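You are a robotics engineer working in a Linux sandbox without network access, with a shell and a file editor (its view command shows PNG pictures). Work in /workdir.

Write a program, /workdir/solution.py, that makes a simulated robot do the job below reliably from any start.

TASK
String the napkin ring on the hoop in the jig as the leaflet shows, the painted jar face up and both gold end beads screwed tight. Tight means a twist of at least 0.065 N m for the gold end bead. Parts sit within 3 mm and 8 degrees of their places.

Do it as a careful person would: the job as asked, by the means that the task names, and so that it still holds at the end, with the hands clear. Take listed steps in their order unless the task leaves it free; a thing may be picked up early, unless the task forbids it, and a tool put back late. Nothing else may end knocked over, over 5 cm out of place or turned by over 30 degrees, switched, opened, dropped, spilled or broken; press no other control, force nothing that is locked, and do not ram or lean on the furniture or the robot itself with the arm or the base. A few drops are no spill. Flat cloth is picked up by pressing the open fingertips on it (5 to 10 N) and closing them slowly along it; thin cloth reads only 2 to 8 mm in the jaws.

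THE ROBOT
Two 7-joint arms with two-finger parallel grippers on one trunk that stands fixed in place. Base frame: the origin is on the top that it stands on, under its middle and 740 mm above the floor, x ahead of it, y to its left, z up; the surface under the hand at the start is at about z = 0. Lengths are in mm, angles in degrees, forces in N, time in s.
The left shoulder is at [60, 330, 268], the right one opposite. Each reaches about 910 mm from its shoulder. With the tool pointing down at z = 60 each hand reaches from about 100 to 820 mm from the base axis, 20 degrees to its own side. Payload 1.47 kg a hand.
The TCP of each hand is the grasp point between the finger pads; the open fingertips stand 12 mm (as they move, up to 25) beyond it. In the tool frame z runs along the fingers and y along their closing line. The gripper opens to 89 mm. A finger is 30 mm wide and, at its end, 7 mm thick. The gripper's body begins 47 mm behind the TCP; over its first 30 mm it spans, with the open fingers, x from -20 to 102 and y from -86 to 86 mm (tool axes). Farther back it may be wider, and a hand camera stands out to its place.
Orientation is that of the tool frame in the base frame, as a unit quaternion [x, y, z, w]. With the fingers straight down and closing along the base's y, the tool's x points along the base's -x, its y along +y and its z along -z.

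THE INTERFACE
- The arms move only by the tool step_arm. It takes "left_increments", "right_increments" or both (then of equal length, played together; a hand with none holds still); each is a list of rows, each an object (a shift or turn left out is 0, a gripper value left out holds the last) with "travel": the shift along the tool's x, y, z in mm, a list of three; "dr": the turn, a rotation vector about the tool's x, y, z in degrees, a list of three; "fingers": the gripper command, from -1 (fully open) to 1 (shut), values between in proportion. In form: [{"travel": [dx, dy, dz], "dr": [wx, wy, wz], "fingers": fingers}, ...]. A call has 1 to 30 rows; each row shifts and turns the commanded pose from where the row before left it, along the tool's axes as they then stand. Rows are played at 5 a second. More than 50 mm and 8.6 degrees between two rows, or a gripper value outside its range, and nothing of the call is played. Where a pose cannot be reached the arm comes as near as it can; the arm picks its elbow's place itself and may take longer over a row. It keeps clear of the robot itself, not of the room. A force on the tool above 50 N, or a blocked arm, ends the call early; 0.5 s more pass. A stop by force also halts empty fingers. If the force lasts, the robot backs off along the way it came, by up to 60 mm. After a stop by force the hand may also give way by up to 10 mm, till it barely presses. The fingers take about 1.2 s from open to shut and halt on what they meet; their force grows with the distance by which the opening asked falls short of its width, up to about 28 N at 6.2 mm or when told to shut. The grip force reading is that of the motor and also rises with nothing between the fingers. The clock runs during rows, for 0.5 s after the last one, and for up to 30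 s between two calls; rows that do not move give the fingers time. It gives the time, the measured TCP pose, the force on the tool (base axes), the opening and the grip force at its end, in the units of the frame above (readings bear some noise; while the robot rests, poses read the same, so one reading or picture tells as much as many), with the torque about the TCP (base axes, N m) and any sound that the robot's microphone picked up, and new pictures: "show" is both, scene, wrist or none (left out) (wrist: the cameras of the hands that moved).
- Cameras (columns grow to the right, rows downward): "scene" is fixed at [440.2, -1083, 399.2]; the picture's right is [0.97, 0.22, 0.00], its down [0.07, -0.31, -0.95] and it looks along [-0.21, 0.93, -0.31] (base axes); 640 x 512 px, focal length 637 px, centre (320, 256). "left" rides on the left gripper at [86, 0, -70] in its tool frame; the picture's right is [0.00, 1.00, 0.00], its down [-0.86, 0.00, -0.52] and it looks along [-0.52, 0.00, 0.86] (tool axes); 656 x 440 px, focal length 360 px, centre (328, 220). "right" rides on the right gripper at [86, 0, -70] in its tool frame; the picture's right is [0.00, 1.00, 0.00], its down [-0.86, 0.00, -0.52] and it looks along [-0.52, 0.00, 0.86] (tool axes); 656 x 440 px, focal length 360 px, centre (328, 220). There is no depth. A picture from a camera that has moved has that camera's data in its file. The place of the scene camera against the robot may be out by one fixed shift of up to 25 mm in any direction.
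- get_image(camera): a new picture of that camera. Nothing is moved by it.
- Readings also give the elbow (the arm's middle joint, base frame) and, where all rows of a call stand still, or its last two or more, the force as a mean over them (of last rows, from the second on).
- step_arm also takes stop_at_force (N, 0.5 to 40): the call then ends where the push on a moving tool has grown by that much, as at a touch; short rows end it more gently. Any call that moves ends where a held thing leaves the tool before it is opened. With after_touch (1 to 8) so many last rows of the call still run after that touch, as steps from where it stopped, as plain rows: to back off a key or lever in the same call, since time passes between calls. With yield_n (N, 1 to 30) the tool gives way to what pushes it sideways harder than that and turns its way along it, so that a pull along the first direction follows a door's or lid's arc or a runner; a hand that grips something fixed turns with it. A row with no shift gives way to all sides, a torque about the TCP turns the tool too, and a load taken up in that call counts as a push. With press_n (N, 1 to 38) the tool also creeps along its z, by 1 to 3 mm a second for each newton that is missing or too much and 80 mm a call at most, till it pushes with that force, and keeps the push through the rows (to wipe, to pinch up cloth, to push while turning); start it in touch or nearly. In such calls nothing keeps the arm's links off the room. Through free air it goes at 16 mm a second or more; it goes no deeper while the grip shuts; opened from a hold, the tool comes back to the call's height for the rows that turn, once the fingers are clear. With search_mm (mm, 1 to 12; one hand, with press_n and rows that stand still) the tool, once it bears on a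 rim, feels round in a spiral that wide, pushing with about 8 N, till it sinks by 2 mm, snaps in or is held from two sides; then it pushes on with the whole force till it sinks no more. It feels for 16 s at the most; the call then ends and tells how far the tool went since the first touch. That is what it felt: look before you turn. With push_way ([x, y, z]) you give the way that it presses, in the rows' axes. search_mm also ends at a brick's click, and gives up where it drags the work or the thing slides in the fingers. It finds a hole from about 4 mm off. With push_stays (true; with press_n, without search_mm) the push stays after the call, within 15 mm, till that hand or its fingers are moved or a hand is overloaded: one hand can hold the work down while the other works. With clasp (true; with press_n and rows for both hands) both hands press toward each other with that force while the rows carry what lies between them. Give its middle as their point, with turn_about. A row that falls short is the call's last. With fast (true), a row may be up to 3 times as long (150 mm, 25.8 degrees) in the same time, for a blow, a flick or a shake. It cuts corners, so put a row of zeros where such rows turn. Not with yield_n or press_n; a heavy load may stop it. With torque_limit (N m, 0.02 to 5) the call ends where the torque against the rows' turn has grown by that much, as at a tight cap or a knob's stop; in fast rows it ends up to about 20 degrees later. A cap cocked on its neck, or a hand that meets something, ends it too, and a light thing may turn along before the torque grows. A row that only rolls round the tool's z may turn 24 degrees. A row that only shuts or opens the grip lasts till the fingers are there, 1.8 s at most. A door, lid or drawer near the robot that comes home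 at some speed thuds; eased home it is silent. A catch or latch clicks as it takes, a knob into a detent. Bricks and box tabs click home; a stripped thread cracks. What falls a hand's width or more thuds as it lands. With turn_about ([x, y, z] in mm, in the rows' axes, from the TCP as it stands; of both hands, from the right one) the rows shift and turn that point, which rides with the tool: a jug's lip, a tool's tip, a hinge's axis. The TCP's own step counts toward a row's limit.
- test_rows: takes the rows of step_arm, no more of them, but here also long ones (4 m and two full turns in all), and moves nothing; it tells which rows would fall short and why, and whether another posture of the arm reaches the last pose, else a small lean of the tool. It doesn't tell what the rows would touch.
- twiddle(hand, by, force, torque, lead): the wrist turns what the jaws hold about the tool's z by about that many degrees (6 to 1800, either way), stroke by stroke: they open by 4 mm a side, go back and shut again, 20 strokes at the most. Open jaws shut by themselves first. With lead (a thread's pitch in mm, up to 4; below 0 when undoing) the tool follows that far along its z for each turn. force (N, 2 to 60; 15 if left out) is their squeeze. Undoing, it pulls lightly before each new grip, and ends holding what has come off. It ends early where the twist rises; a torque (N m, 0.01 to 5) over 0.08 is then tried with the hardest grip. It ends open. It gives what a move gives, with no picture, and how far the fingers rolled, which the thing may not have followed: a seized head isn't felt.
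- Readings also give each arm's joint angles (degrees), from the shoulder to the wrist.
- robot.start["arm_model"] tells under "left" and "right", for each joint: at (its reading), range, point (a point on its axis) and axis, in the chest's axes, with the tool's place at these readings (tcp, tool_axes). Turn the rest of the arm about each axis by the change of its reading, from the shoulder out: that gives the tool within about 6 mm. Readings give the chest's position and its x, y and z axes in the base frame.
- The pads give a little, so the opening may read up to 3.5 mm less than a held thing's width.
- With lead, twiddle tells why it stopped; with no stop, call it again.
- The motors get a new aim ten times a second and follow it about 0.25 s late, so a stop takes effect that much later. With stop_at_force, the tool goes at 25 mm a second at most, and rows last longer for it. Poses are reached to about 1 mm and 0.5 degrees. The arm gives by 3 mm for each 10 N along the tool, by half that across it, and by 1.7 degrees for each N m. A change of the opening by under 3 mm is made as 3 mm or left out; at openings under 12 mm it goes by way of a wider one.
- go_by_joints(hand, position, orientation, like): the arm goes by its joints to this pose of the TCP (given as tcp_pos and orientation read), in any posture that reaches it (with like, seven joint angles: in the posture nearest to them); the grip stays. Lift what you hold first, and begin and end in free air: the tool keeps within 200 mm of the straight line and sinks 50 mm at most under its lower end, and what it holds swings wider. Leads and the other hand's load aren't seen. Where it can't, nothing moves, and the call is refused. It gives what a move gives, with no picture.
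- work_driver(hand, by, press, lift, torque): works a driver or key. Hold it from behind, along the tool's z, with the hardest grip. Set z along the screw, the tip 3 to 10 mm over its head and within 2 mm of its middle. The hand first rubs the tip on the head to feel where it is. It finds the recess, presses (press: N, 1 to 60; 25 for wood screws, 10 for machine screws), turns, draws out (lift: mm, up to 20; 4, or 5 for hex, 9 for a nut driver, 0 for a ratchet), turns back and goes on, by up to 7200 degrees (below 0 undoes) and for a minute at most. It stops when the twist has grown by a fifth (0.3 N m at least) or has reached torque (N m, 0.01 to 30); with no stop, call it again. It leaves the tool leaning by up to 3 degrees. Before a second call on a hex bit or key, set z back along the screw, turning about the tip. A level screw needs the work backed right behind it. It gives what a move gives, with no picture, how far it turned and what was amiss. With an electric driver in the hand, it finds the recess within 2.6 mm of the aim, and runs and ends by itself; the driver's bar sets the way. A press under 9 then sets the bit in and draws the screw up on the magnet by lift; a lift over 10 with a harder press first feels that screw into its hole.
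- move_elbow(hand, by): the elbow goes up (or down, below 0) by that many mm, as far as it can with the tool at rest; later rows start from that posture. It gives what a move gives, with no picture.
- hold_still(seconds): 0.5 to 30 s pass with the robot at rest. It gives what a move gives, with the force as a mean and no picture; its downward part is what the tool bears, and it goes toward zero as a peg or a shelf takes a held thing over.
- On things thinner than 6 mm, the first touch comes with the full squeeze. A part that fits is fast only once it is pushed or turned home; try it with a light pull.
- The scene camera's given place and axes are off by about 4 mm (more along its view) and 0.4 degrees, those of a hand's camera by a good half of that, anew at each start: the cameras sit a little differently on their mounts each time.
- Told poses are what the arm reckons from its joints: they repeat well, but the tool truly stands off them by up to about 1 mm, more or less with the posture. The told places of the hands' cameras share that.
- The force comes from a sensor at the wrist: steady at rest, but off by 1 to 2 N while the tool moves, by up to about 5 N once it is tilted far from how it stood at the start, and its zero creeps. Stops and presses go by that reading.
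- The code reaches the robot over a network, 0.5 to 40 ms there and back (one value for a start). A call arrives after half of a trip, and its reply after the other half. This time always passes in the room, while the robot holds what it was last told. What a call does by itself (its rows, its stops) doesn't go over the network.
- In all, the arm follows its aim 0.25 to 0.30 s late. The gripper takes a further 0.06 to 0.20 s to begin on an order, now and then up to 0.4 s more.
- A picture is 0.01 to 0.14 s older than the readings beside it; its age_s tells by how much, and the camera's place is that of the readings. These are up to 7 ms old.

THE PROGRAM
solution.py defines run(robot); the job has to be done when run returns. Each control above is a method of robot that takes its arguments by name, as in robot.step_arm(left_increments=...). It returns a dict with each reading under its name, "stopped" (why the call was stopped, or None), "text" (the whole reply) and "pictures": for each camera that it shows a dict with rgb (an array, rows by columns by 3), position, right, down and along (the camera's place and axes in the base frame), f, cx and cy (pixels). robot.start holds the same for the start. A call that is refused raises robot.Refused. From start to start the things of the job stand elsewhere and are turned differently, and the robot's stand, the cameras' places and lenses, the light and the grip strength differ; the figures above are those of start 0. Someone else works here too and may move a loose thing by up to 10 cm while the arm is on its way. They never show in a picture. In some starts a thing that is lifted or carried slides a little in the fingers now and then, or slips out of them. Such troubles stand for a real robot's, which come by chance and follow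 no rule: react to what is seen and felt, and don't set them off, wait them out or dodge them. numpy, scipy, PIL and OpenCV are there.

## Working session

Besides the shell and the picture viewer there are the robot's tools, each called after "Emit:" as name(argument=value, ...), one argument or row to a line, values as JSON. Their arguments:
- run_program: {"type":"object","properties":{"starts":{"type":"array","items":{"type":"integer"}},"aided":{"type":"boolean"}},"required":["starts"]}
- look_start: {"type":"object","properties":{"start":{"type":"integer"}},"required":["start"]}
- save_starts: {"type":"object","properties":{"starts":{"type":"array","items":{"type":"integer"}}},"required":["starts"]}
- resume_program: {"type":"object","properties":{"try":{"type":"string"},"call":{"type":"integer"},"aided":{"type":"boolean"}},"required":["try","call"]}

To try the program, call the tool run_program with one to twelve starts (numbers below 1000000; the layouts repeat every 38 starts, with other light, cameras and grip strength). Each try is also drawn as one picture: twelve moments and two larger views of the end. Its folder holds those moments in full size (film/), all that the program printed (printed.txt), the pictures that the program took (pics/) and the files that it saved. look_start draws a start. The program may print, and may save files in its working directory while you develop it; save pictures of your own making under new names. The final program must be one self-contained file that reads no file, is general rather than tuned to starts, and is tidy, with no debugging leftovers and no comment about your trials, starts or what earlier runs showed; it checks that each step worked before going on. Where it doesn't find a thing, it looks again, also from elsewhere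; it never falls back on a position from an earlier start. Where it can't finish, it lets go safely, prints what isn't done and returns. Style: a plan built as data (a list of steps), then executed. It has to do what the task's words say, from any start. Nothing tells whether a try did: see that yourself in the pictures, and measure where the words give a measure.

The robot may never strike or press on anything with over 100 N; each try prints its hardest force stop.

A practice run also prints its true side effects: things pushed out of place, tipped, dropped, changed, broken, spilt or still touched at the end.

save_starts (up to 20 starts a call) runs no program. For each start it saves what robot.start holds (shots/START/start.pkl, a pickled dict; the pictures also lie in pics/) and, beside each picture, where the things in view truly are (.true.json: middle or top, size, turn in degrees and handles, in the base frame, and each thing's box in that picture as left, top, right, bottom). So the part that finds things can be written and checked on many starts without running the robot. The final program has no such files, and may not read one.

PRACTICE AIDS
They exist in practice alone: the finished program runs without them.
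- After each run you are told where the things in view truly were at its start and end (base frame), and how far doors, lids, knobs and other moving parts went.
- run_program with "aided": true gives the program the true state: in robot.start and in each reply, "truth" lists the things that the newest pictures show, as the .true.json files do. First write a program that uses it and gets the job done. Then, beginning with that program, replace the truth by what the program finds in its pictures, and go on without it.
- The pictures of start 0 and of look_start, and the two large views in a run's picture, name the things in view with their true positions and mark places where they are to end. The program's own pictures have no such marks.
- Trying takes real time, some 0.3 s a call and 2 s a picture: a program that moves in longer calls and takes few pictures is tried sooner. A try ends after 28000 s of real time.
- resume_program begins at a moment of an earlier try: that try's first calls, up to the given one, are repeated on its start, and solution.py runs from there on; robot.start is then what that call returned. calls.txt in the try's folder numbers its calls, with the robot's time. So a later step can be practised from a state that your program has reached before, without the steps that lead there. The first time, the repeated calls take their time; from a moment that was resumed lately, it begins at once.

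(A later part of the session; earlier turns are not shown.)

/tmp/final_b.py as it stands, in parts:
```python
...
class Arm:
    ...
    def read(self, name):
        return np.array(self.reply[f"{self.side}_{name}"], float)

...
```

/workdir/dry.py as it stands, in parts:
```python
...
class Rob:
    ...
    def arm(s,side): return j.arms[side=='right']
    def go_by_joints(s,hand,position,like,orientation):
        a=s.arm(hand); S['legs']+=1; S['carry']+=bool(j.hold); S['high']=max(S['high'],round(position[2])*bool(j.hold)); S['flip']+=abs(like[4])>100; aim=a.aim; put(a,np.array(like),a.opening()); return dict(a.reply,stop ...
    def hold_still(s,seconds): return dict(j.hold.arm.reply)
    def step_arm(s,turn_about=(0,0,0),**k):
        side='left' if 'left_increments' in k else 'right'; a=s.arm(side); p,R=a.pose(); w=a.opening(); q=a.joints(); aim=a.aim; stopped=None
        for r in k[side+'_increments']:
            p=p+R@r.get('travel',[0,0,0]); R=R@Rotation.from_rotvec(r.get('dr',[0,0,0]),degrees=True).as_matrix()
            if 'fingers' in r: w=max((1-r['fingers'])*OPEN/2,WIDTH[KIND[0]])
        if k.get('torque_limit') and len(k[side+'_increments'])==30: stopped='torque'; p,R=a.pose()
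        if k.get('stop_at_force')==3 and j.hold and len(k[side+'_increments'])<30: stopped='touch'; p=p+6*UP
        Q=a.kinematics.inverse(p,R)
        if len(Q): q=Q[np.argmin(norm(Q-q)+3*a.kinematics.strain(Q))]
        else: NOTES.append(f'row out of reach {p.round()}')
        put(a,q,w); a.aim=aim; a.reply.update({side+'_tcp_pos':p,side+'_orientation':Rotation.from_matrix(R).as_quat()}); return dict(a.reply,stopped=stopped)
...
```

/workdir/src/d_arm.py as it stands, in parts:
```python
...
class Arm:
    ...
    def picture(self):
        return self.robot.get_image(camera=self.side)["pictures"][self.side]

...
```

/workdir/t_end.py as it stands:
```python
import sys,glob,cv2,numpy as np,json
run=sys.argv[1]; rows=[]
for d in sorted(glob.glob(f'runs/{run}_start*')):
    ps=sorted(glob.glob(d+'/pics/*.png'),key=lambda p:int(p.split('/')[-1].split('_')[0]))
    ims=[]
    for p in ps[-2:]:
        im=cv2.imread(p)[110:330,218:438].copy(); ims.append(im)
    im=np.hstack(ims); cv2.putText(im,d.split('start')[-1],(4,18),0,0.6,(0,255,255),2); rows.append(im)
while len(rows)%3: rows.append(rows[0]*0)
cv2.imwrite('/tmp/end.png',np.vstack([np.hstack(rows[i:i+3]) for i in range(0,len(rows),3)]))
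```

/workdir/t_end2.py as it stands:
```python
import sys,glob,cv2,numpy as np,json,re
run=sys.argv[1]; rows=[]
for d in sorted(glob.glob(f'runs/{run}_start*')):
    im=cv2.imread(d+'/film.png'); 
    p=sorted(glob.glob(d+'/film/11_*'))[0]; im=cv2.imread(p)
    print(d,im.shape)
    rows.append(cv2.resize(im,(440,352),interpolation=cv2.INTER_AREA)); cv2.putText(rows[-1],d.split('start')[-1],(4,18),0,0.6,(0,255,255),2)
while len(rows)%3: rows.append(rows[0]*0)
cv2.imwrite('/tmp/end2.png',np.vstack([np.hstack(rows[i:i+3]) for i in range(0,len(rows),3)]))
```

Emit:
run_program(
  starts=[780,783,785,786,787,789,790,791,792,793,794,795],
  aided=false,
)

```text
start 780: the program ran to its end; ended at 965 s after 558 calls; force stops 0; side effects: none; picture: runs/043_start780/film.png
truly, at the start (base frame, mm): white bead middle [743.0, 199.0, 22.0], turned -159.0 degrees; blue bead middle [683.0, 202.0, 16.0], turned -30.0 degrees; blue bead middle [811.0, 134.0, 8.0], turned -19.0 degrees; white bead middle [548.0, -11.0, 8.0], turned -130.0 degrees; jar medallion middle [369.0, 135.0, 22.0], turned -177.0 degrees; gold end bead middle [631.0, 24.0, 6.0], turned 65.0 degrees; gold end bead middle [259.0, 154.0, 6.0], turned 89.0 degrees; napkin ring leaflet middle [571.0, -171.0, 133.0], turned -174.0 degrees; brass hoop middle [535.0, 80.0, 46.0], turned 180.0 degrees; medallion board middle [367.0, 162.0, 10.0], turned -177.0 degrees; pink bead middle [650.0, 163.0, 22.0], turned -159.0 degrees; pink bead middle [715.0, 133.0, 22.0], turned -159.0 degrees; bead board middle [706.0, 157.0, 12.0], turned -159.0 degrees
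truly, at the end (base frame, mm): blue bead middle [571.0, 81.0, 46.0], turned -38.0 degrees; white bead middle [570.0, 79.0, 63.0], turned -115.0 degrees; jar medallion middle [536.0, 79.0, 73.0], turned -180.0 degrees; gold end bead middle [570.0, 80.0, 81.0], turned -121.0 degrees; gold end bead middle [500.0, 80.0, 81.0], turned -144.0 degrees
The napkin ring is strung and both end beads are tight.

start 783: the program ran to its end; ended at 1092 s after 690 calls; force stops 0; side effects: none; picture: runs/043_start783/film.png
truly, at the start (base frame, mm): white bead middle [737.0, 246.0, 22.0], turned -167.0 degrees; blue bead middle [770.0, 180.0, 16.0], turned -77.0 degrees; blue bead middle [822.0, -36.0, 8.0], turned 140.0 degrees; white bead middle [635.0, -7.0, 8.0], turned -155.0 degrees; jar medallion middle [324.0, 106.0, 22.0], turned -157.0 degrees; gold end bead middle [418.0, 44.0, 6.0], turned 100.0 degrees; gold end bead middle [271.0, -6.0, 6.0], turned 114.0 degrees; napkin ring leaflet middle [572.0, -225.0, 133.0], turned -164.0 degrees; medallion board middle [313.0, 130.0, 10.0], turned -157.0 degrees; brass hoop middle [535.0, 80.0, 46.0], turned 180.0 degrees; pink bead middle [640.0, 223.0, 22.0], turned -167.0 degrees
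truly, at the end (base frame, mm): white bead middle [501.0, 79.0, 63.0], turned -121.0 degrees; blue bead middle [501.0, 80.0, 46.0], turned -138.0 degrees; blue bead middle [571.0, 80.0, 46.0], turned 139.0 degrees; white bead middle [571.0, 79.0, 63.0], turned -173.0 degrees; jar medallion middle [536.0, 79.0, 73.0], turned -180.0 degrees; gold end bead middle [570.0, 80.0, 81.0], turned 92.0 degrees; gold end bead middle [500.0, 80.0, 81.0], turned -178.0 degrees
thread a white bead on the second post: the white part is no longer where it was
The napkin ring is strung and both end beads are tight.

start 785: the program ran to its end; ended at 1670 s after 1008 calls; force stops 0; side effects: none; picture: runs/043_start785/film.png
truly, at the start (base frame, mm): white bead middle [125.0, -204.0, 8.0], turned -45.0 degrees; blue bead middle [147.0, -250.0, 8.0], turned -114.0 degrees; blue bead middle [124.0, -46.0, 8.0], turned -66.0 degrees; white bead middle [223.0, -199.0, 8.0], turned 134.0 degrees; jar medallion middle [339.0, -398.0, 22.0], turned -52.0 degrees; gold end bead middle [204.0, -309.0, 6.0], turned 48.0 degrees; gold end bead middle [440.0, -482.0, 6.0], turned 19.0 degrees; medallion board middle [318.0, -414.0, 10.0], turned -52.0 degrees; napkin ring leaflet middle [490.0, -162.0, 133.0], turned -34.0 degrees; brass hoop middle [237.0, -279.0, 46.0], turned -45.0 degrees
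truly, at the end (base frame, mm): white bead middle [212.0, -254.0, 63.0], turned -180.0 degrees; blue bead middle [261.0, -303.0, 46.0], turned -174.0 degrees; blue bead middle [212.0, -254.0, 46.0], turned -48.0 degrees; white bead middle [262.0, -303.0, 63.0], turned 34.0 degrees; jar medallion middle [237.0, -279.0, 73.0], turned 136.0 degrees; gold end bead middle [212.0, -254.0, 81.0], turned -119.0 degrees; gold end bead middle [261.0, -304.0, 81.0], turned 96.0 degrees
thread a white bead on the first post: the white part has slipped in the fingers
lay the medallion over both posts: the arm was held up (stopped (left hand): the held thing left the tool; the commanded pose is now the measured one)
set a gold end bead on the first post: the gold bead has slid too far in the fingers
The napkin ring is strung and both end beads are tight.

start 786: the program ran to its end; ended at 957 s after 573 calls; force stops 0; side effects: none; picture: runs/043_start786/film.png
truly, at the start (base frame, mm): white bead middle [132.0, 41.0, 22.0], turned -35.0 degrees; blue bead middle [71.0, -94.0, 8.0], turned 87.0 degrees; blue bead middle [103.0, 104.0, 8.0], turned -99.0 degrees; white bead middle [354.0, -70.0, 8.0], turned -56.0 degrees; jar medallion middle [445.0, -289.0, 22.0], turned -55.0 degrees; gold end bead middle [330.0, -298.0, 6.0], turned -175.0 degrees; gold end bead middle [393.0, -361.0, 14.0], turned -104.0 degrees; napkin ring leaflet middle [535.0, -24.0, 133.0], turned -51.0 degrees; medallion board middle [422.0, -305.0, 10.0], turned -55.0 degrees; brass hoop middle [272.0, -173.0, 46.0], turned -45.0 degrees; bead board middle [188.0, 34.0, 12.0], turned -35.0 degrees
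truly, at the end (base frame, mm): blue bead middle [297.0, -197.0, 46.0], turned 105.0 degrees; white bead middle [297.0, -197.0, 63.0], turned -105.0 degrees; jar medallion middle [272.0, -172.0, 73.0], turned -45.0 degrees; gold end bead middle [247.0, -148.0, 81.0], turned 27.0 degrees; gold end bead middle [297.0, -198.0, 81.0], turned -109.0 degrees
The napkin ring is strung and both end beads are tight.

start 787: the program ran to its end; ended at 1013 s after 595 calls; force stops 0; side effects: none; picture: runs/043_start787/film.png
truly, at the start (base frame, mm): white bead middle [115.0, 109.0, 22.0], turned -58.0 degrees; blue bead middle [141.0, 67.0, 22.0], turned -58.0 degrees; blue bead middle [191.0, 163.0, 8.0], turned 137.0 degrees; white bead middle [315.0, -117.0, 8.0], turned -127.0 degrees; jar medallion middle [259.0, -266.0, 22.0], turned -78.0 degrees; gold end bead middle [356.0, -149.0, 6.0], turned 126.0 degrees; gold end bead middle [185.0, -337.0, 14.0], turned 88.0 degrees; napkin ring leaflet middle [516.0, -44.0, 133.0], turned -96.0 degrees; brass hoop middle [220.0, -65.0, 46.0], turned -90.0 degrees; medallion board middle [233.0, -272.0, 10.0], turned -78.0 degrees; pink bead middle [185.0, 94.0, 22.0], turned -58.0 degrees; pink bead middle [168.0, 24.0, 22.0], turned -58.0 degrees; bead board middle [163.0, 80.0, 12.0], turned -58.0 degrees
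truly, at the end (base frame, mm): white bead middle [221.0, -30.0, 63.0], turned 167.0 degrees; blue bead middle [221.0, -99.0, 46.0], turned -62.0 degrees; white bead middle [221.0, -99.0, 63.0], turned 133.0 degrees; jar medallion middle [221.0, -65.0, 73.0], turned -90.0 degrees; gold end bead middle [220.0, -30.0, 81.0], turned -91.0 degrees; gold end bead middle [220.0, -100.0, 81.0], turned 54.0 degrees
The napkin ring is strung and both end beads are tight.

start 789: the program ran to its end; ended at 1061 s after 643 calls; force stops 0; side effects: none; picture: runs/043_start789/film.png
truly, at the start (base frame, mm): white bead middle [681.0, 216.0, 8.0], turned -89.0 degrees; blue bead middle [631.0, 205.0, 22.0], turned 149.0 degrees; blue bead middle [804.0, -8.0, 8.0], turned -42.0 degrees; white bead middle [528.0, -35.0, 8.0], turned -143.0 degrees; jar medallion middle [434.0, 173.0, 22.0], turned -164.0 degrees; gold end bead middle [360.0, -34.0, 6.0], turned 7.0 degrees; gold end bead middle [264.0, 133.0, 6.0], turned -163.0 degrees; medallion board middle [427.0, 199.0, 10.0], turned -164.0 degrees; napkin ring leaflet middle [619.0, -168.0, 133.0], turned -179.0 degrees; pink bead middle [589.0, 230.0, 22.0], turned 149.0 degrees; brass hoop middle [535.0, 80.0, 46.0], turned 180.0 degrees; pink bead middle [605.0, 160.0, 22.0], turned 149.0 degrees; bead board middle [618.0, 182.0, 12.0], turned 149.0 degrees
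truly, at the end (base frame, mm): white bead middle [501.0, 79.0, 63.0], turned -100.0 degrees; blue bead middle [571.0, 80.0, 46.0], turned 165.0 degrees; white bead middle [571.0, 80.0, 63.0], turned 179.0 degrees; jar medallion middle [536.0, 80.0, 73.0], turned 180.0 degrees; gold end bead middle [500.0, 80.0, 81.0], turned -32.0 degrees; gold end bead middle [570.0, 80.0, 81.0], turned -146.0 degrees
set the gold end beads out clear of the hoop: no gold part is to be seen
The napkin ring is strung and both end beads are tight.

start 790: the program ran to its end; ended at 1072 s after 668 calls; force stops 0; side effects: none; picture: runs/043_start790/film.png
truly, at the start (base frame, mm): white bead middle [68.0, -199.0, 8.0], turned 159.0 degrees; blue bead middle [162.0, -308.0, 8.0], turned 3.0 degrees; blue bead middle [88.0, -18.0, 8.0], turned -153.0 degrees; white bead middle [377.0, -156.0, 8.0], turned -11.0 degrees; jar medallion middle [400.0, -342.0, 22.0], turned -69.0 degrees; gold end bead middle [481.0, -294.0, 6.0], turned -133.0 degrees; gold end bead middle [486.0, -407.0, 6.0], turned 23.0 degrees; napkin ring leaflet middle [520.0, -99.0, 133.0], turned -46.0 degrees; medallion board middle [375.0, -351.0, 10.0], turned -69.0 degrees; brass hoop middle [272.0, -244.0, 46.0], turned -45.0 degrees; pink bead middle [156.0, -84.0, 22.0], turned -45.0 degrees; pink bead middle [155.0, -156.0, 22.0], turned -45.0 degrees; bead board middle [138.0, -103.0, 12.0], turned -45.0 degrees
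truly, at the end (base frame, mm): blue bead middle [297.0, -269.0, 46.0], turned 96.0 degrees; blue bead middle [247.0, -220.0, 46.0], turned 149.0 degrees; white bead middle [297.0, -268.0, 63.0], turned -41.0 degrees; jar medallion middle [273.0, -243.0, 73.0], turned -45.0 degrees; gold end bead middle [247.0, -219.0, 81.0], turned 125.0 degrees; gold end bead middle [297.0, -269.0, 81.0], turned 24.0 degrees
thread a blue bead on the first post: no hand can get at the blue part
The napkin ring is strung and both end beads are tight.

start 791: the program ran to its end; ended at 1118 s after 673 calls; force stops 0; side effects: none; picture: runs/043_start791/film.png
truly, at the start (base frame, mm): white bead middle [730.0, 224.0, 22.0], turned -149.0 degrees; blue bead middle [664.0, 243.0, 8.0], turned 59.0 degrees; blue bead middle [784.0, -36.0, 8.0], turned 96.0 degrees; white bead middle [623.0, 50.0, 8.0], turned 144.0 degrees; jar medallion middle [365.0, 156.0, 22.0], turned 163.0 degrees; gold end bead middle [443.0, 171.0, 6.0], turned -5.0 degrees; gold end bead middle [309.0, -25.0, 6.0], turned 79.0 degrees; brass hoop middle [535.0, 80.0, 46.0], turned 180.0 degrees; napkin ring leaflet middle [619.0, -195.0, 133.0], turned 170.0 degrees; medallion board middle [374.0, 182.0, 10.0], turned 163.0 degrees; pink bead middle [644.0, 173.0, 22.0], turned -149.0 degrees
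truly, at the end (base frame, mm): white bead middle [501.0, 79.0, 63.0], turned -144.0 degrees; blue bead middle [570.0, 80.0, 46.0], turned -128.0 degrees; blue bead middle [500.0, 80.0, 46.0], turned 130.0 degrees; white bead middle [571.0, 79.0, 63.0], turned -112.0 degrees; jar medallion middle [535.0, 79.0, 73.0], turned -180.0 degrees; gold end bead middle [570.0, 80.0, 81.0], turned -112.0 degrees; gold end bead middle [500.0, 80.0, 81.0], turned 126.0 degrees
set the gold end beads out clear of the hoop: no gold part is to be seen
The napkin ring is strung and both end beads are tight.

start 792: the program ran to its end; ended at 995 s after 583 calls; force stops 0; side effects: none; picture: runs/043_start792/film.png
truly, at the start (base frame, mm): white bead middle [104.0, -196.0, 16.0], turned 138.0 degrees; blue bead middle [157.0, -141.0, 16.0], turned 75.0 degrees; blue bead middle [114.0, 97.0, 8.0], turned 87.0 degrees; white bead middle [295.0, -88.0, 8.0], turned 81.0 degrees; jar medallion middle [337.0, -330.0, 22.0], turned -40.0 degrees; gold end bead middle [223.0, -102.0, 6.0], turned -160.0 degrees; gold end bead middle [522.0, -285.0, 6.0], turned 109.0 degrees; napkin ring leaflet middle [525.0, -23.0, 133.0], turned -63.0 degrees; brass hoop middle [272.0, -173.0, 46.0], turned -45.0 degrees; pink bead middle [162.0, -193.0, 22.0], turned -69.0 degrees; medallion board middle [320.0, -350.0, 10.0], turned -40.0 degrees; bead board middle [138.0, -202.0, 12.0], turned -69.0 degrees; pink bead middle [131.0, -258.0, 22.0], turned -69.0 degrees
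truly, at the end (base frame, mm): white bead middle [247.0, -149.0, 63.0], turned 62.0 degrees; blue bead middle [298.0, -197.0, 46.0], turned -69.0 degrees; blue bead middle [248.0, -149.0, 46.0], turned 7.0 degrees; white bead middle [298.0, -198.0, 63.0], turned 82.0 degrees; jar medallion middle [272.0, -172.0, 73.0], turned -44.0 degrees; gold end bead middle [297.0, -198.0, 81.0], turned 117.0 degrees; gold end bead middle [247.0, -149.0, 81.0], turned 91.0 degrees
set a gold end bead on the second post: the gold bead has slid too far in the fingers
The napkin ring is strung and both end beads are tight.

start 793: the program ran to its end; ended at 900 s after 550 calls; force stops 0; side effects: none; picture: runs/043_start793/film.png
truly, at the start (base frame, mm): white bead middle [22.0, -129.0, 22.0], turned -35.0 degrees; blue bead middle [63.0, -158.0, 22.0], turned -35.0 degrees; blue bead middle [148.0, 3.0, 8.0], turned 8.0 degrees; white bead middle [134.0, -144.0, 22.0], turned -35.0 degrees; jar medallion middle [427.0, -419.0, 22.0], turned -78.0 degrees; gold end bead middle [211.0, -221.0, 6.0], turned -153.0 degrees; gold end bead middle [357.0, -158.0, 6.0], turned -90.0 degrees; napkin ring leaflet middle [481.0, -40.0, 133.0], turned -48.0 degrees; medallion board middle [400.0, -425.0, 10.0], turned -78.0 degrees; brass hoop middle [272.0, -244.0, 46.0], turned -45.0 degrees
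truly, at the end (base frame, mm): white bead middle [248.0, -219.0, 63.0], turned -76.0 degrees; blue bead middle [248.0, -220.0, 46.0], turned -60.0 degrees; blue bead middle [298.0, -268.0, 46.0], turned -168.0 degrees; white bead middle [298.0, -268.0, 63.0], turned -94.0 degrees; jar medallion middle [273.0, -244.0, 73.0], turned -45.0 degrees; gold end bead middle [297.0, -269.0, 81.0], turned -166.0 degrees; gold end bead middle [247.0, -219.0, 81.0], turned -67.0 degrees
The napkin ring is strung and both end beads are tight.

start 794: the program ran to its end; ended at 899 s after 529 calls; force stops 0; side effects: none; picture: runs/043_start794/film.png
truly, at the start (base frame, mm): white bead middle [84.0, -86.0, 22.0], turned -45.0 degrees; blue bead middle [59.0, -127.0, 8.0], turned -63.0 degrees; blue bead middle [91.0, -11.0, 8.0], turned 35.0 degrees; white bead middle [249.0, -149.0, 8.0], turned 118.0 degrees; jar medallion middle [455.0, -420.0, 22.0], turned -79.0 degrees; gold end bead middle [469.0, -279.0, 6.0], turned 30.0 degrees; gold end bead middle [504.0, -286.0, 6.0], turned 154.0 degrees; napkin ring leaflet middle [490.0, -85.0, 133.0], turned -45.0 degrees; medallion board middle [429.0, -425.0, 10.0], turned -79.0 degrees; brass hoop middle [272.0, -244.0, 46.0], turned -45.0 degrees; pink bead middle [156.0, -84.0, 22.0], turned -45.0 degrees; pink bead middle [155.0, -156.0, 22.0], turned -45.0 degrees; bead board middle [138.0, -103.0, 12.0], turned -45.0 degrees
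truly, at the end (base frame, mm): white bead middle [247.0, -218.0, 63.0], turned -93.0 degrees; blue bead middle [247.0, -220.0, 46.0], turned -93.0 degrees; blue bead middle [297.0, -269.0, 46.0], turned -55.0 degrees; white bead middle [296.0, -268.0, 63.0], turned -22.0 degrees; jar medallion middle [272.0, -243.0, 73.0], turned -45.0 degrees; gold end bead middle [247.0, -219.0, 81.0], turned -55.0 degrees; gold end bead middle [297.0, -269.0, 81.0], turned -103.0 degrees
The napkin ring is strung and both end beads are tight.

start 795: the program ran to its end; ended at 946 s after 558 calls; force stops 0; side effects: none; picture: runs/043_start795/film.png
truly, at the start (base frame, mm): white bead middle [54.0, -130.0, 22.0], turned -28.0 degrees; blue bead middle [168.0, -104.0, 16.0], turned 122.0 degrees; blue bead middle [120.0, 10.0, 8.0], turned -69.0 degrees; white bead middle [338.0, -207.0, 8.0], turned 117.0 degrees; jar medallion middle [411.0, -318.0, 22.0], turned -53.0 degrees; gold end bead middle [196.0, -206.0, 6.0], turned -135.0 degrees; gold end bead middle [455.0, -448.0, 6.0], turned -51.0 degrees; napkin ring leaflet middle [440.0, -21.0, 133.0], turned -30.0 degrees; medallion board middle [390.0, -334.0, 10.0], turned -53.0 degrees; brass hoop middle [272.0, -244.0, 46.0], turned -45.0 degrees
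truly, at the end (base frame, mm): white bead middle [248.0, -220.0, 63.0], turned -83.0 degrees; blue bead middle [247.0, -219.0, 46.0], turned 37.0 degrees; blue bead middle [297.0, -269.0, 46.0], turned 25.0 degrees; white bead middle [297.0, -268.0, 63.0], turned -76.0 degrees; jar medallion middle [272.0, -243.0, 73.0], turned -45.0 degrees; gold end bead middle [297.0, -269.0, 81.0], turned 68.0 degrees; gold end bead middle [247.0, -219.0, 81.0], turned -38.0 degrees
The napkin ring is strung and both end beads are tight.
```

```bash
cd /workdir; python t_end.py 043; python t_end2.py 043 >/dev/null; python - <<'EOF'
import cv2,numpy as np
ims=[cv2.imread(f'/workdir/runs/043_start{s}/film.png')[600:] for s in (780,786,790)]
cv2.imwrite('/tmp/end3.png',np.vstack(ims))
EOF
cat shots/0/pics/000_scene.true.json | head -c 2500
```

```text
{"time_s": 0.0, "things": [{"name": "white bead", "centre": [50.0, -98.0, 8.0], "size": [18.0, 18.0, 16.0], "yaw": 110.0, "tilt": 0, "foot_top_z": [0.0, 16.0], "box": [232, 273, 242, 283]}, {"name": "blue bead", "centre": [209.0, -228.0, 8.0], "size": [18.0, 18.0, 16.0], "yaw": -172.0, "tilt": 0, "foot_top_z": [0.0, 16.0], "box": [300, 310, 312, 322]}, {"name": "blue bead", "centre": [186.0, 23.0, 8.0], "size": [18.0, 18.0, 16.0], "yaw": 86.0, "tilt": 0, "foot_top_z": [0.0, 16.0], "box": [322, 257, 332, 267]}, {"name": "white bead", "centre": [434.0, -195.0, 8.0], "size": [18.0, 18.0, 16.0], "yaw": 57.0, "tilt": 0, "foot_top_z": [0.0, 16.0], "box": [452, 316, 464, 328]}, {"name": "jar medallion", "centre": [436.0, -409.0, 22.0], "size": [84.0, 58.0, 4.0], "yaw": -65.0, "tilt": 0, "foot_top_z": [20.0, 25.0], "box": [430, 366, 480, 406]}, {"name": "gold end bead", "centre": [383.0, -301.0, 6.0], "size": [14.0, 14.0, 13.0], "yaw": -138.0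, "tilt": 0, "foot_top_z": [0.0, 13.0], "box": [412, 346, 422, 357]}, {"name": "gold end bead", "centre": [496.0, -490.0, 7.0], "size": [14.0, 14.0, 13.0], "yaw": -141.0, "tilt": 90, "foot_top_z": [-3.0, 16.0], "box": [503, 437, 518, 451]}, {"name": "napkin ring leaflet", "centre": [578.0, -86.0, 133.0], "size": [420.0, 193.0, 265.0], "yaw": -53.0, "tilt": 0, "foot_top_z": [0.0, 265.0], "box": [428, 123, 640, 380]}, {"name": "medallion board", "centre": [412.0, -420.0, 10.0], "size": [120.0, 124.0, 20.0], "yaw": -65.0, "tilt": 0, "foot_top_z": [0.0, 20.0], "box": [368, 369, 505, 439]}, {"name": "brass hoop", "centre": [308.0, -209.0, 46.0], "size": [78.0, 8.0, 69.0], "yaw": -45.0, "tilt": 0, "foot_top_z": [12.0, 81.0], "box": [357, 265, 390, 314]}, {"name": "pink bead", "centre": [192.0, -49.0, 22.0], "size": [18.0, 18.0, 16.0], "yaw": -45.0, "tilt": 0, "foot_top_z": [14.0, 30.0], "box": [316, 263, 327, 273]}, {"name": "pink bead", "centre": [190.0, -121.0, 22.0], "size": [18.0, 18.0, 16.0], "yaw": -45.0, "tilt": 0, "foot_top_z": [14.0, 30.0], "box": [305, 276, 316, 287]}, {"name": "bead board", "centre": [173.0, -67.0, 12.0], "size": [150.0, 104.0, 23.0], "yaw": -45.0, "tilt": 0, "foot_top_z": [0.0, 23.0], "box": [264, 259, 357, 302]}]}
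```

View /tmp/end.png

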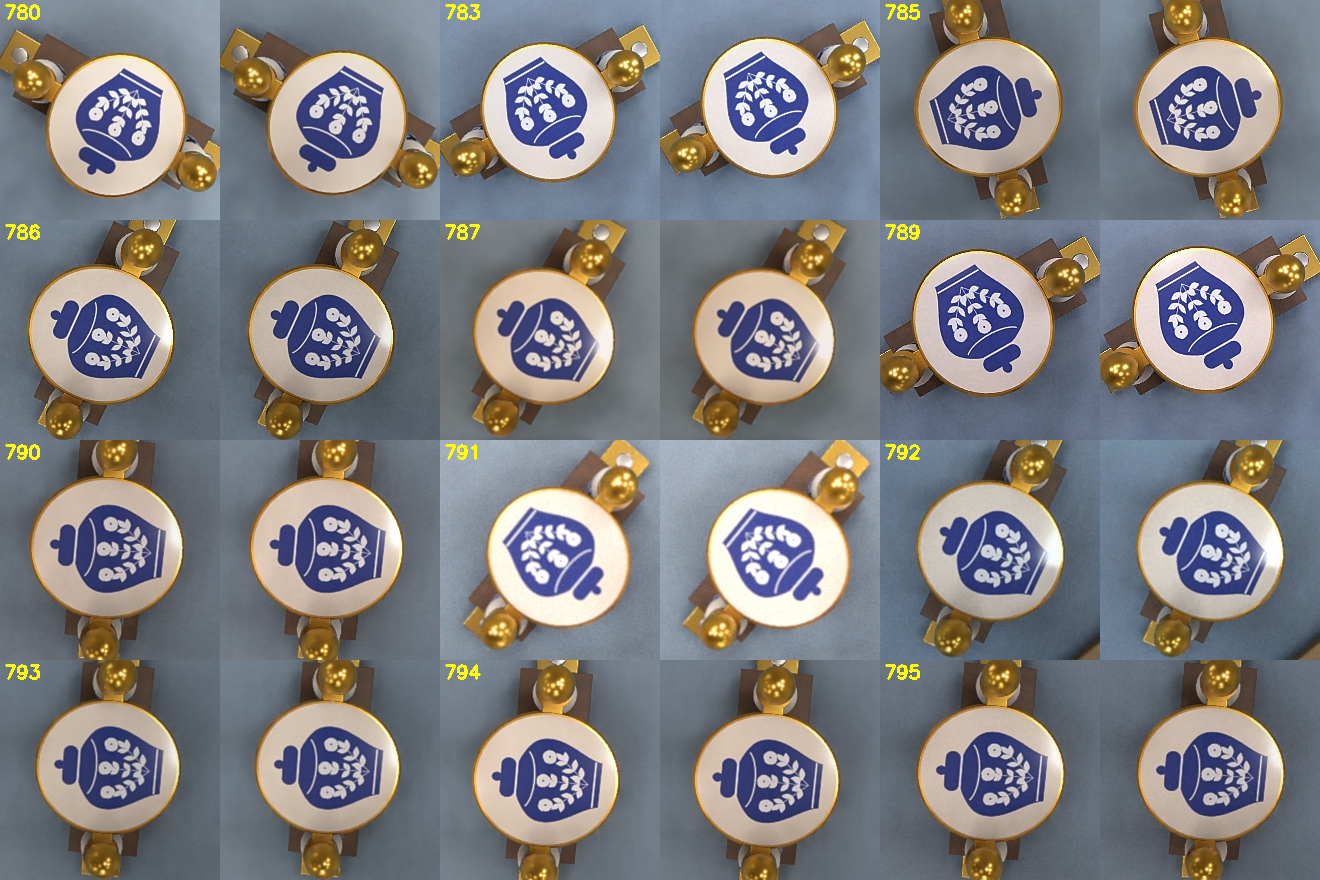

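View /tmp/end3.png

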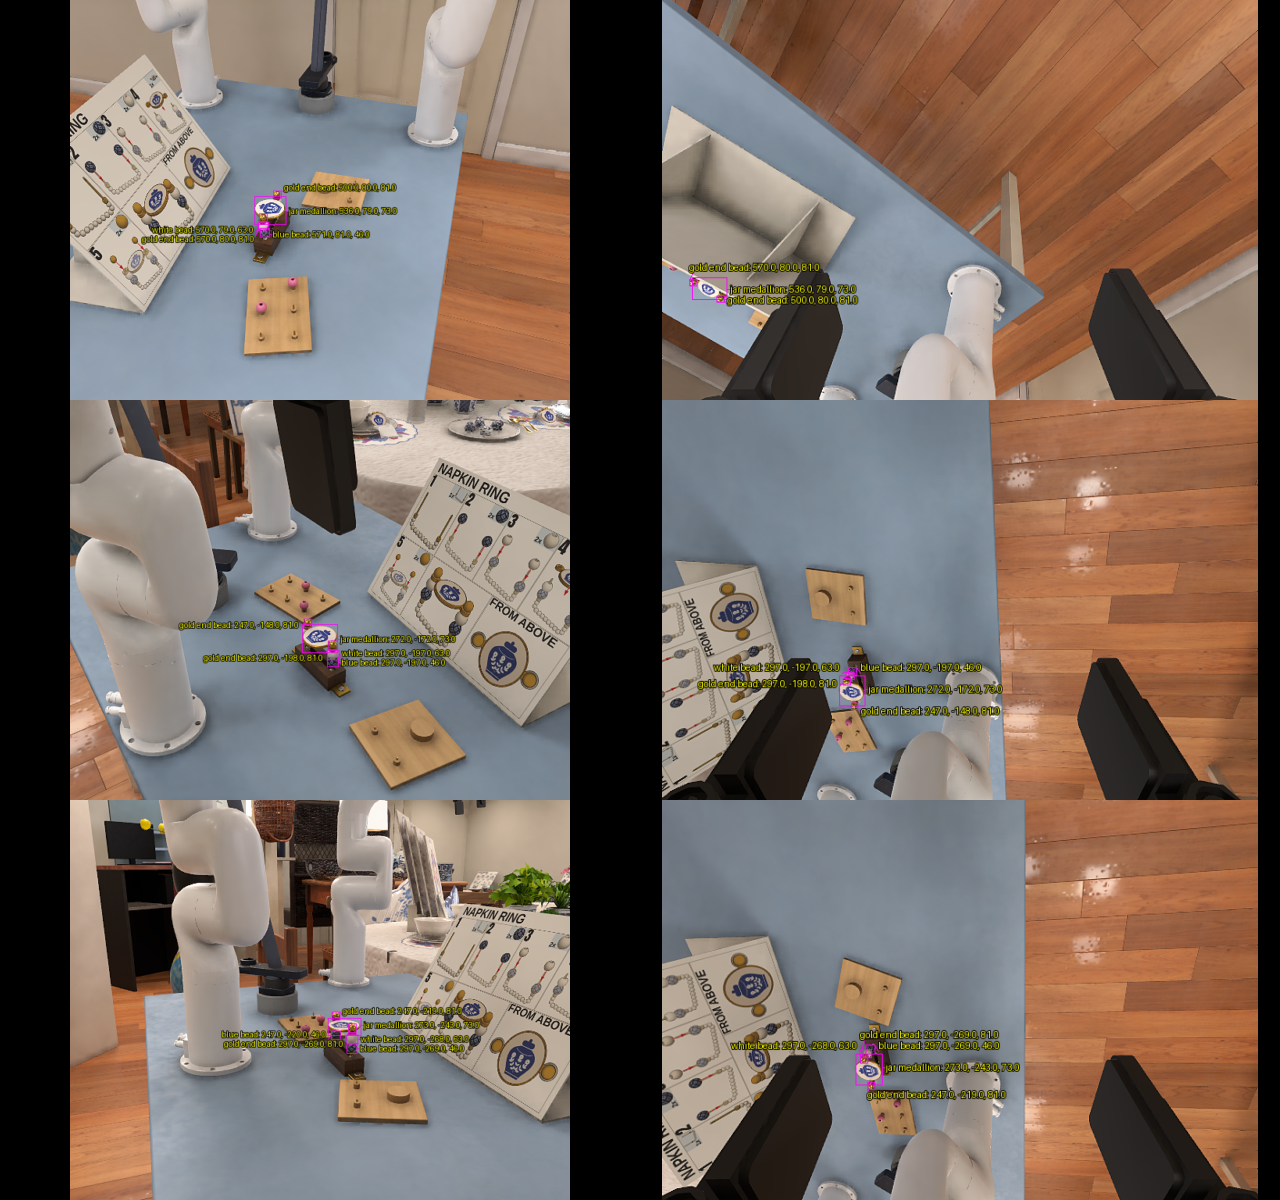

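View /workdir/runs/043_start785/film.png

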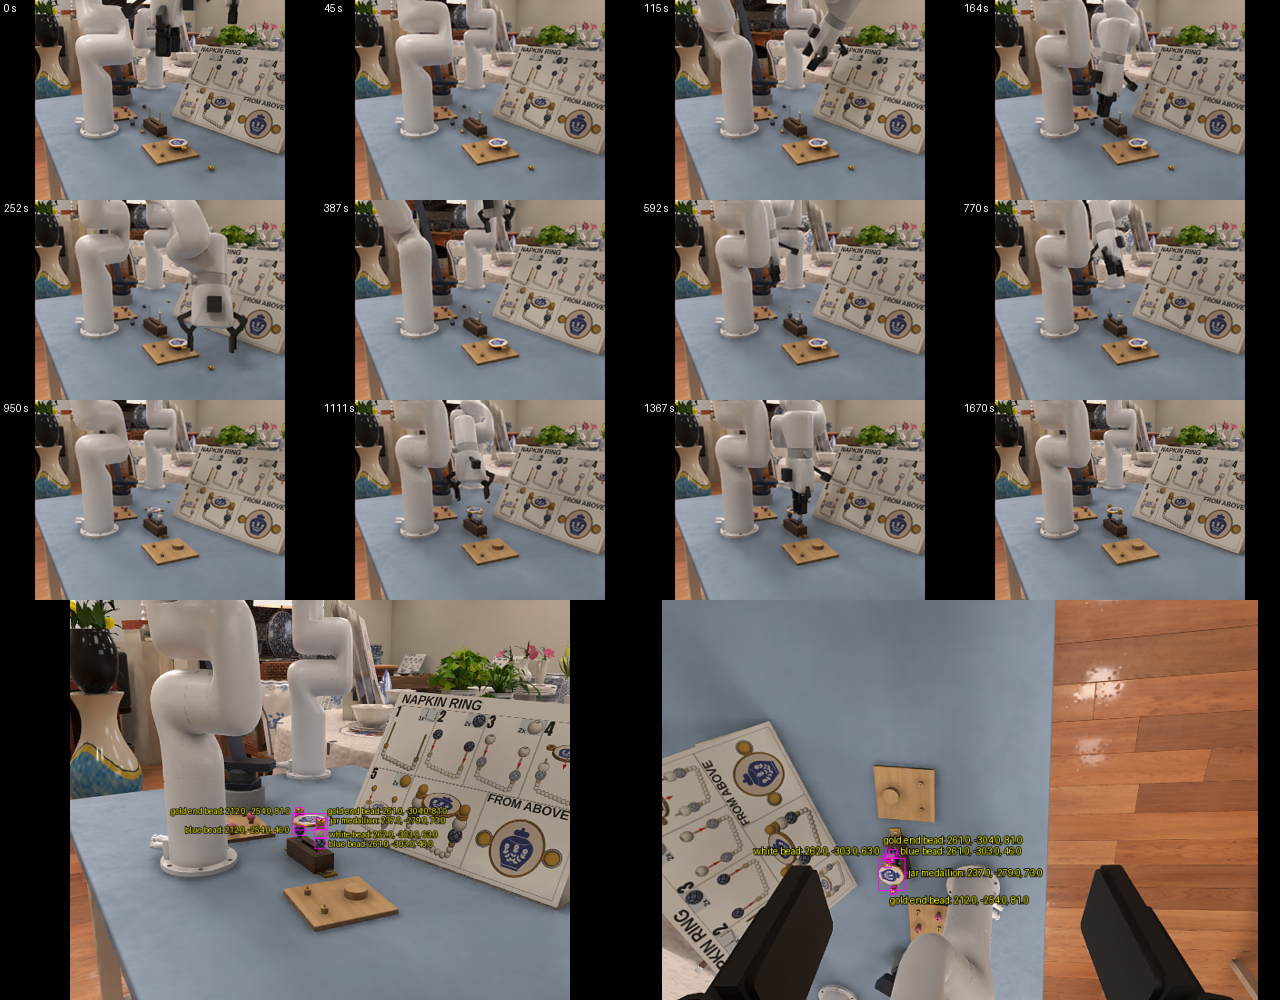

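```bash
cd /workdir && python - <<'EOF'
import cv2,numpy as np,glob,json
def pics(d): return sorted(glob.glob(d+'/pics/*.png'),key=lambda p:int(p.split('/')[-1].split('_')[0]))
for s in (780,786,790,785):
    d=f'runs/043_start{s}'
    print(s,[p.split('/')[-1][:-4] for p in pics(d)][-60:])
print(open(pics('runs/043_start785')[-1][:-4]+'.json').read())
EOF
awk '$2>850 && $2<1130' runs/043_start785/calls.txt | awk '{printf "%s:%s:%s ", $1,$2,$4}' | sed 's/go_by_joints/g/g; s/step_arm/s/g; s/get_image/IMG/g'
```

```text
780 ['196_left', '199_left', '203_left', '209_left', '214_left', '235_left', '239_left', '243_left', '263_left', '266_left', '272_left', '280_left', '282_left', '284_left', '294_left', '296_left', '299_left', '305_left', '309_left', '319_left', '321_left', '323_left', '331_left', '333_left', '338_left', '343_left', '348_left', '357_left', '359_left', '361_left', '370_left', '372_left', '378_left', '382_left', '396_right', '404_right', '406_right', '409_right', '411_right', '413_right', '423_right', '425_right', '441_right', '450_right', '452_right', '455_right', '465_right', '467_right', '474_right', '476_right', '525_right', '535_right', '537_right', '539_right', '549_right', '551_right', '558_right', '560_right', '604_right', '606_right']
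786 ['233_right', '237_right', '241_right', '250_right', '252_right', '254_right', '264_right', '266_right', '271_right', '279_right', '298_left', '306_left', '308_left', '310_left', '320_left', '323_left', '327_left', '332_left', '338_left', '347_left', '349_left', '351_left', '360_left', '362_left', '368_left', '371_left', '375_left', '384_left', '386_left', '388_left', '397_left', '399_left', '404_left', '419_right', '424_right', '432_right', '434_right', '436_right', '438_right', '440_right', '450_right', '452_right', '459_right', '468_right', '470_right', '472_right', '482_right', '484_right', '492_right', '494_right', '540_right', '549_right', '551_right', '553_right', '563_right', '565_right', '573_right', '575_right', '619_right', '621_right']
790 ['342_left', '347_left', '353_left', '360_left', '362_left', '364_left', '373_left', '375_left', '383_left', '389_left', '395_left', '405_left', '407_left', '409_left', '421_left', '423_left', '427_left', '440_right', '444_right', '452_right', '454_right', '457_right', '459_right', '461_right', '471_right', '473_right', '477_right', '480_right', '485_right', '488_right', '492_right', '496_right', '501_right', '506_right', '511_right', '520_right', '522_right', '524_right', '534_right', '536_right', '544_right', '546_right', '594_right', '597_right', '602_right', '608_right', '613_right', '618_right', '623_right', '627_right', '633_right', '642_right', '644_right', '646_right', '656_right', '658_right', '665_right', '667_right', '715_right', '717_right']
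785 ['688_right', '690_right', '692_right', '694_right', '698_right', '704_right', '719_left', '726_left', '728_left', '730_left', '732_left', '734_left', '744_left', '747_left', '754_left', '758_left', '763_left', '766_left', '769_left', '773_left', '778_left', '781_left', '785_left', '796_left', '798_left', '800_left', '814_left', '817_left', '820_left', '824_left', '827_left', '833_left', '837_left', '842_left', '846_left', '857_left', '859_left', '861_left', '871_left', '873_left', '881_left', '883_left', '933_left', '938_left', '941_left', '949_left', '952_left', '958_left', '966_left', '973_left', '980_left', '989_left', '991_left', '993_left', '1005_left', '1007_left', '1014_left', '1016_left', '1063_left', '1065_left']
{"position": [242.7, -289.0, 214.4], "right": [-0.8659, -0.5001, -0.0021], "down": [-0.4986, 0.8631, 0.0801], "along": [-0.0383, 0.0704, -0.9968], "f": 360.2, "cx": 328.0, "cy": 220.0, "age_s": 0.044}
518:855.7:s 519:859.0:s 520:860.4:s 521:862.1:s 522:863.3:s 523:863.3:IMG 524:864.6:s 525:864.6:IMG 526:866.9:s 527:869.0:g 528:870.5:g 529:870.5:IMG 530:873.3:g 531:874.8:g 532:876.9:g 533:878.6:g 534:880.6:g 535:881.9:g 536:883.9:g 537:885.2:g 538:886.7:g 539:888.8:g 540:890.1:g 541:891.4:g 542:891.4:IMG 543:894.3:s 544:896.0:g 545:897.8:g 546:899.5:g 547:899.5:IMG 548:902.3:s 549:905.2:s 550:906.8:s 551:909.1:s 552:912.0:g 553:913.9:g 554:915.2:g 555:916.9:g 556:918.5:s 557:923.7:s 558:925.1:s 559:927.4:s 560:928.8:s 561:929.9:g 562:929.9:IMG 563:933.2:g 564:935.2:g 565:936.8:g 566:938.1:g 567:938.1:IMG 568:941.7:g 569:942.8:g 570:944.9:g 571:946.1:g 572:947.4:g 573:948.7:g 574:950.0:g 575:951.3:g 576:952.7:g 577:954.5:g 578:955.8:s 579:958.8:g 580:960.1:g 581:961.4:g 582:962.7:g 583:964.0:g 584:965.4:g 585:966.9:g 586:968.3:g 587:968.3:IMG 588:971.1:s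 589:974.1:s 590:976.2:s 591:978.4:s 592:979.7:g 593:980.8:g 594:982.3:g 595:983.3:s 596:985.5:s 597:986.9:s 598:988.4:g 599:991.1:g 600:993.0:g 601:995.0:g 602:995.0:IMG 603:997.2:g 604:997.2:IMG 605:998.4:g 606:999.5:g 607:999.6:IMG 608:1001.6:g 609:1002.7:g 610:1002.7:IMG 611:1004.2:g 612:1004.2:IMG 613:1005.4:g 614:1005.4:IMG 615:1007.9:g 616:1009.1:g 617:1010.4:g 618:1011.7:g 619:1013.1:g 620:1014.5:g 621:1016.2:g 622:1017.6:g 623:1018.9:g 624:1020.2:g 625:1021.6:g 626:1021.6:IMG 627:1022.9:g 628:1024.2:g 629:1024.2:IMG 630:1026.2:g 631:1027.5:g 632:1027.5:IMG 633:1029.1:g 634:1029.1:IMG 635:1030.5:g 636:1030.5:IMG 637:1032.5:g 638:1032.5:IMG 639:1045.6:g 640:1047.0:g 641:1048.5:g 642:1048.5:IMG 643:1050.8:g 644:1052.3:g 645:1053.7:g 646:1055.1:g 647:1055.1:IMG 648:1058.4:g 649:1060.1:g 650:1061.6:g 651:1063.0:g 652:1064.4:s 653:1067.3:g 654:1068.7:g 655:1070.3:g 656:1071.6:g 657:1073.1:g 658:1074.6:g 659:1075.9:g 660:1077.1:g 661:1078.2:g 662:1078.3:IMG 663:1081.1:s 664:1084.0:s 665:1085.6:s 666:1087.8:s 667:1089.4:g 668:1090.1:s 669:1090.2:IMG 670:1091.4:s 671:1091.4:IMG 672:1093.0:s 673:1093.0:IMG 674:1094.2:s 675:1094.2:IMG 676:1095.3:s 677:1095.3:IMG 678:1096.5:s 679:1097.8:s 680:1099.0:hold_still 681:1103.6:s 682:1105.0:s 683:1106.5:s 684:1107.8:s 685:1109.1:g 686:1110.4:g 687:1110.4:IMG 688:1111.3:g 689:1111.3:IMG 690:1114.2:g 691:1115.6:g 692:1116.9:g 693:1118.2:g 694:1119.6:g 695:1121.0:g 696:1121.0:IMG 697:1123.2:g 698:1124.9:g 699:1126.4:g 700:1126.5:IMG 701:1129.6:g 
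```

```bash
cd /workdir && python - <<'EOF'
import cv2,numpy as np,glob,json
def pics(d): return sorted(glob.glob(d+'/pics/*.png'),key=lambda p:int(p.split('/')[-1].split('_')[0]))
def sheet(ps,out,cols=4,w=400):
    ims=[]
    for p in ps:
        im=cv2.imread(p); im=cv2.resize(im,(w,w*440//656),interpolation=cv2.INTER_AREA); cv2.putText(im,p.split('start')[1][:3]+' '+p.split('/')[-1][:-4],(4,18),0,0.55,(0,255,255),2); ims.append(im)
    while len(ims)%cols: ims.append(ims[0]*0)
    cv2.imwrite(out,np.vstack([np.hstack(ims[i:i+cols]) for i in range(0,len(ims),cols)]))
P=pics('runs/043_start785'); n=lambda p:int(p.split('/')[-1].split('_')[0])
print([n(p) for p in P if 500<n(p)<720])
sheet([p for p in P if 555<n(p)<615]+[p for p in P if 660<n(p)<700],'/tmp/a.png')
sheet([f'runs/043_start780/pics/{k}_right.png' for k in (404,406,409,411)]+[f'runs/043_start786/pics/{k}_right.png' for k in (432,434,436,438)]+[f'runs/043_start790/pics/{k}_right.png' for k in (452,454,457,459)],'/tmp/b.png')
EOF
```

```text
[502, 510, 512, 518, 524, 530, 545, 551, 555, 563, 565, 567, 576, 578, 582, 595, 600, 616, 621, 642, 657, 659, 662, 666, 668, 670, 682, 685, 688, 690, 692, 694, 698, 704, 719]
```

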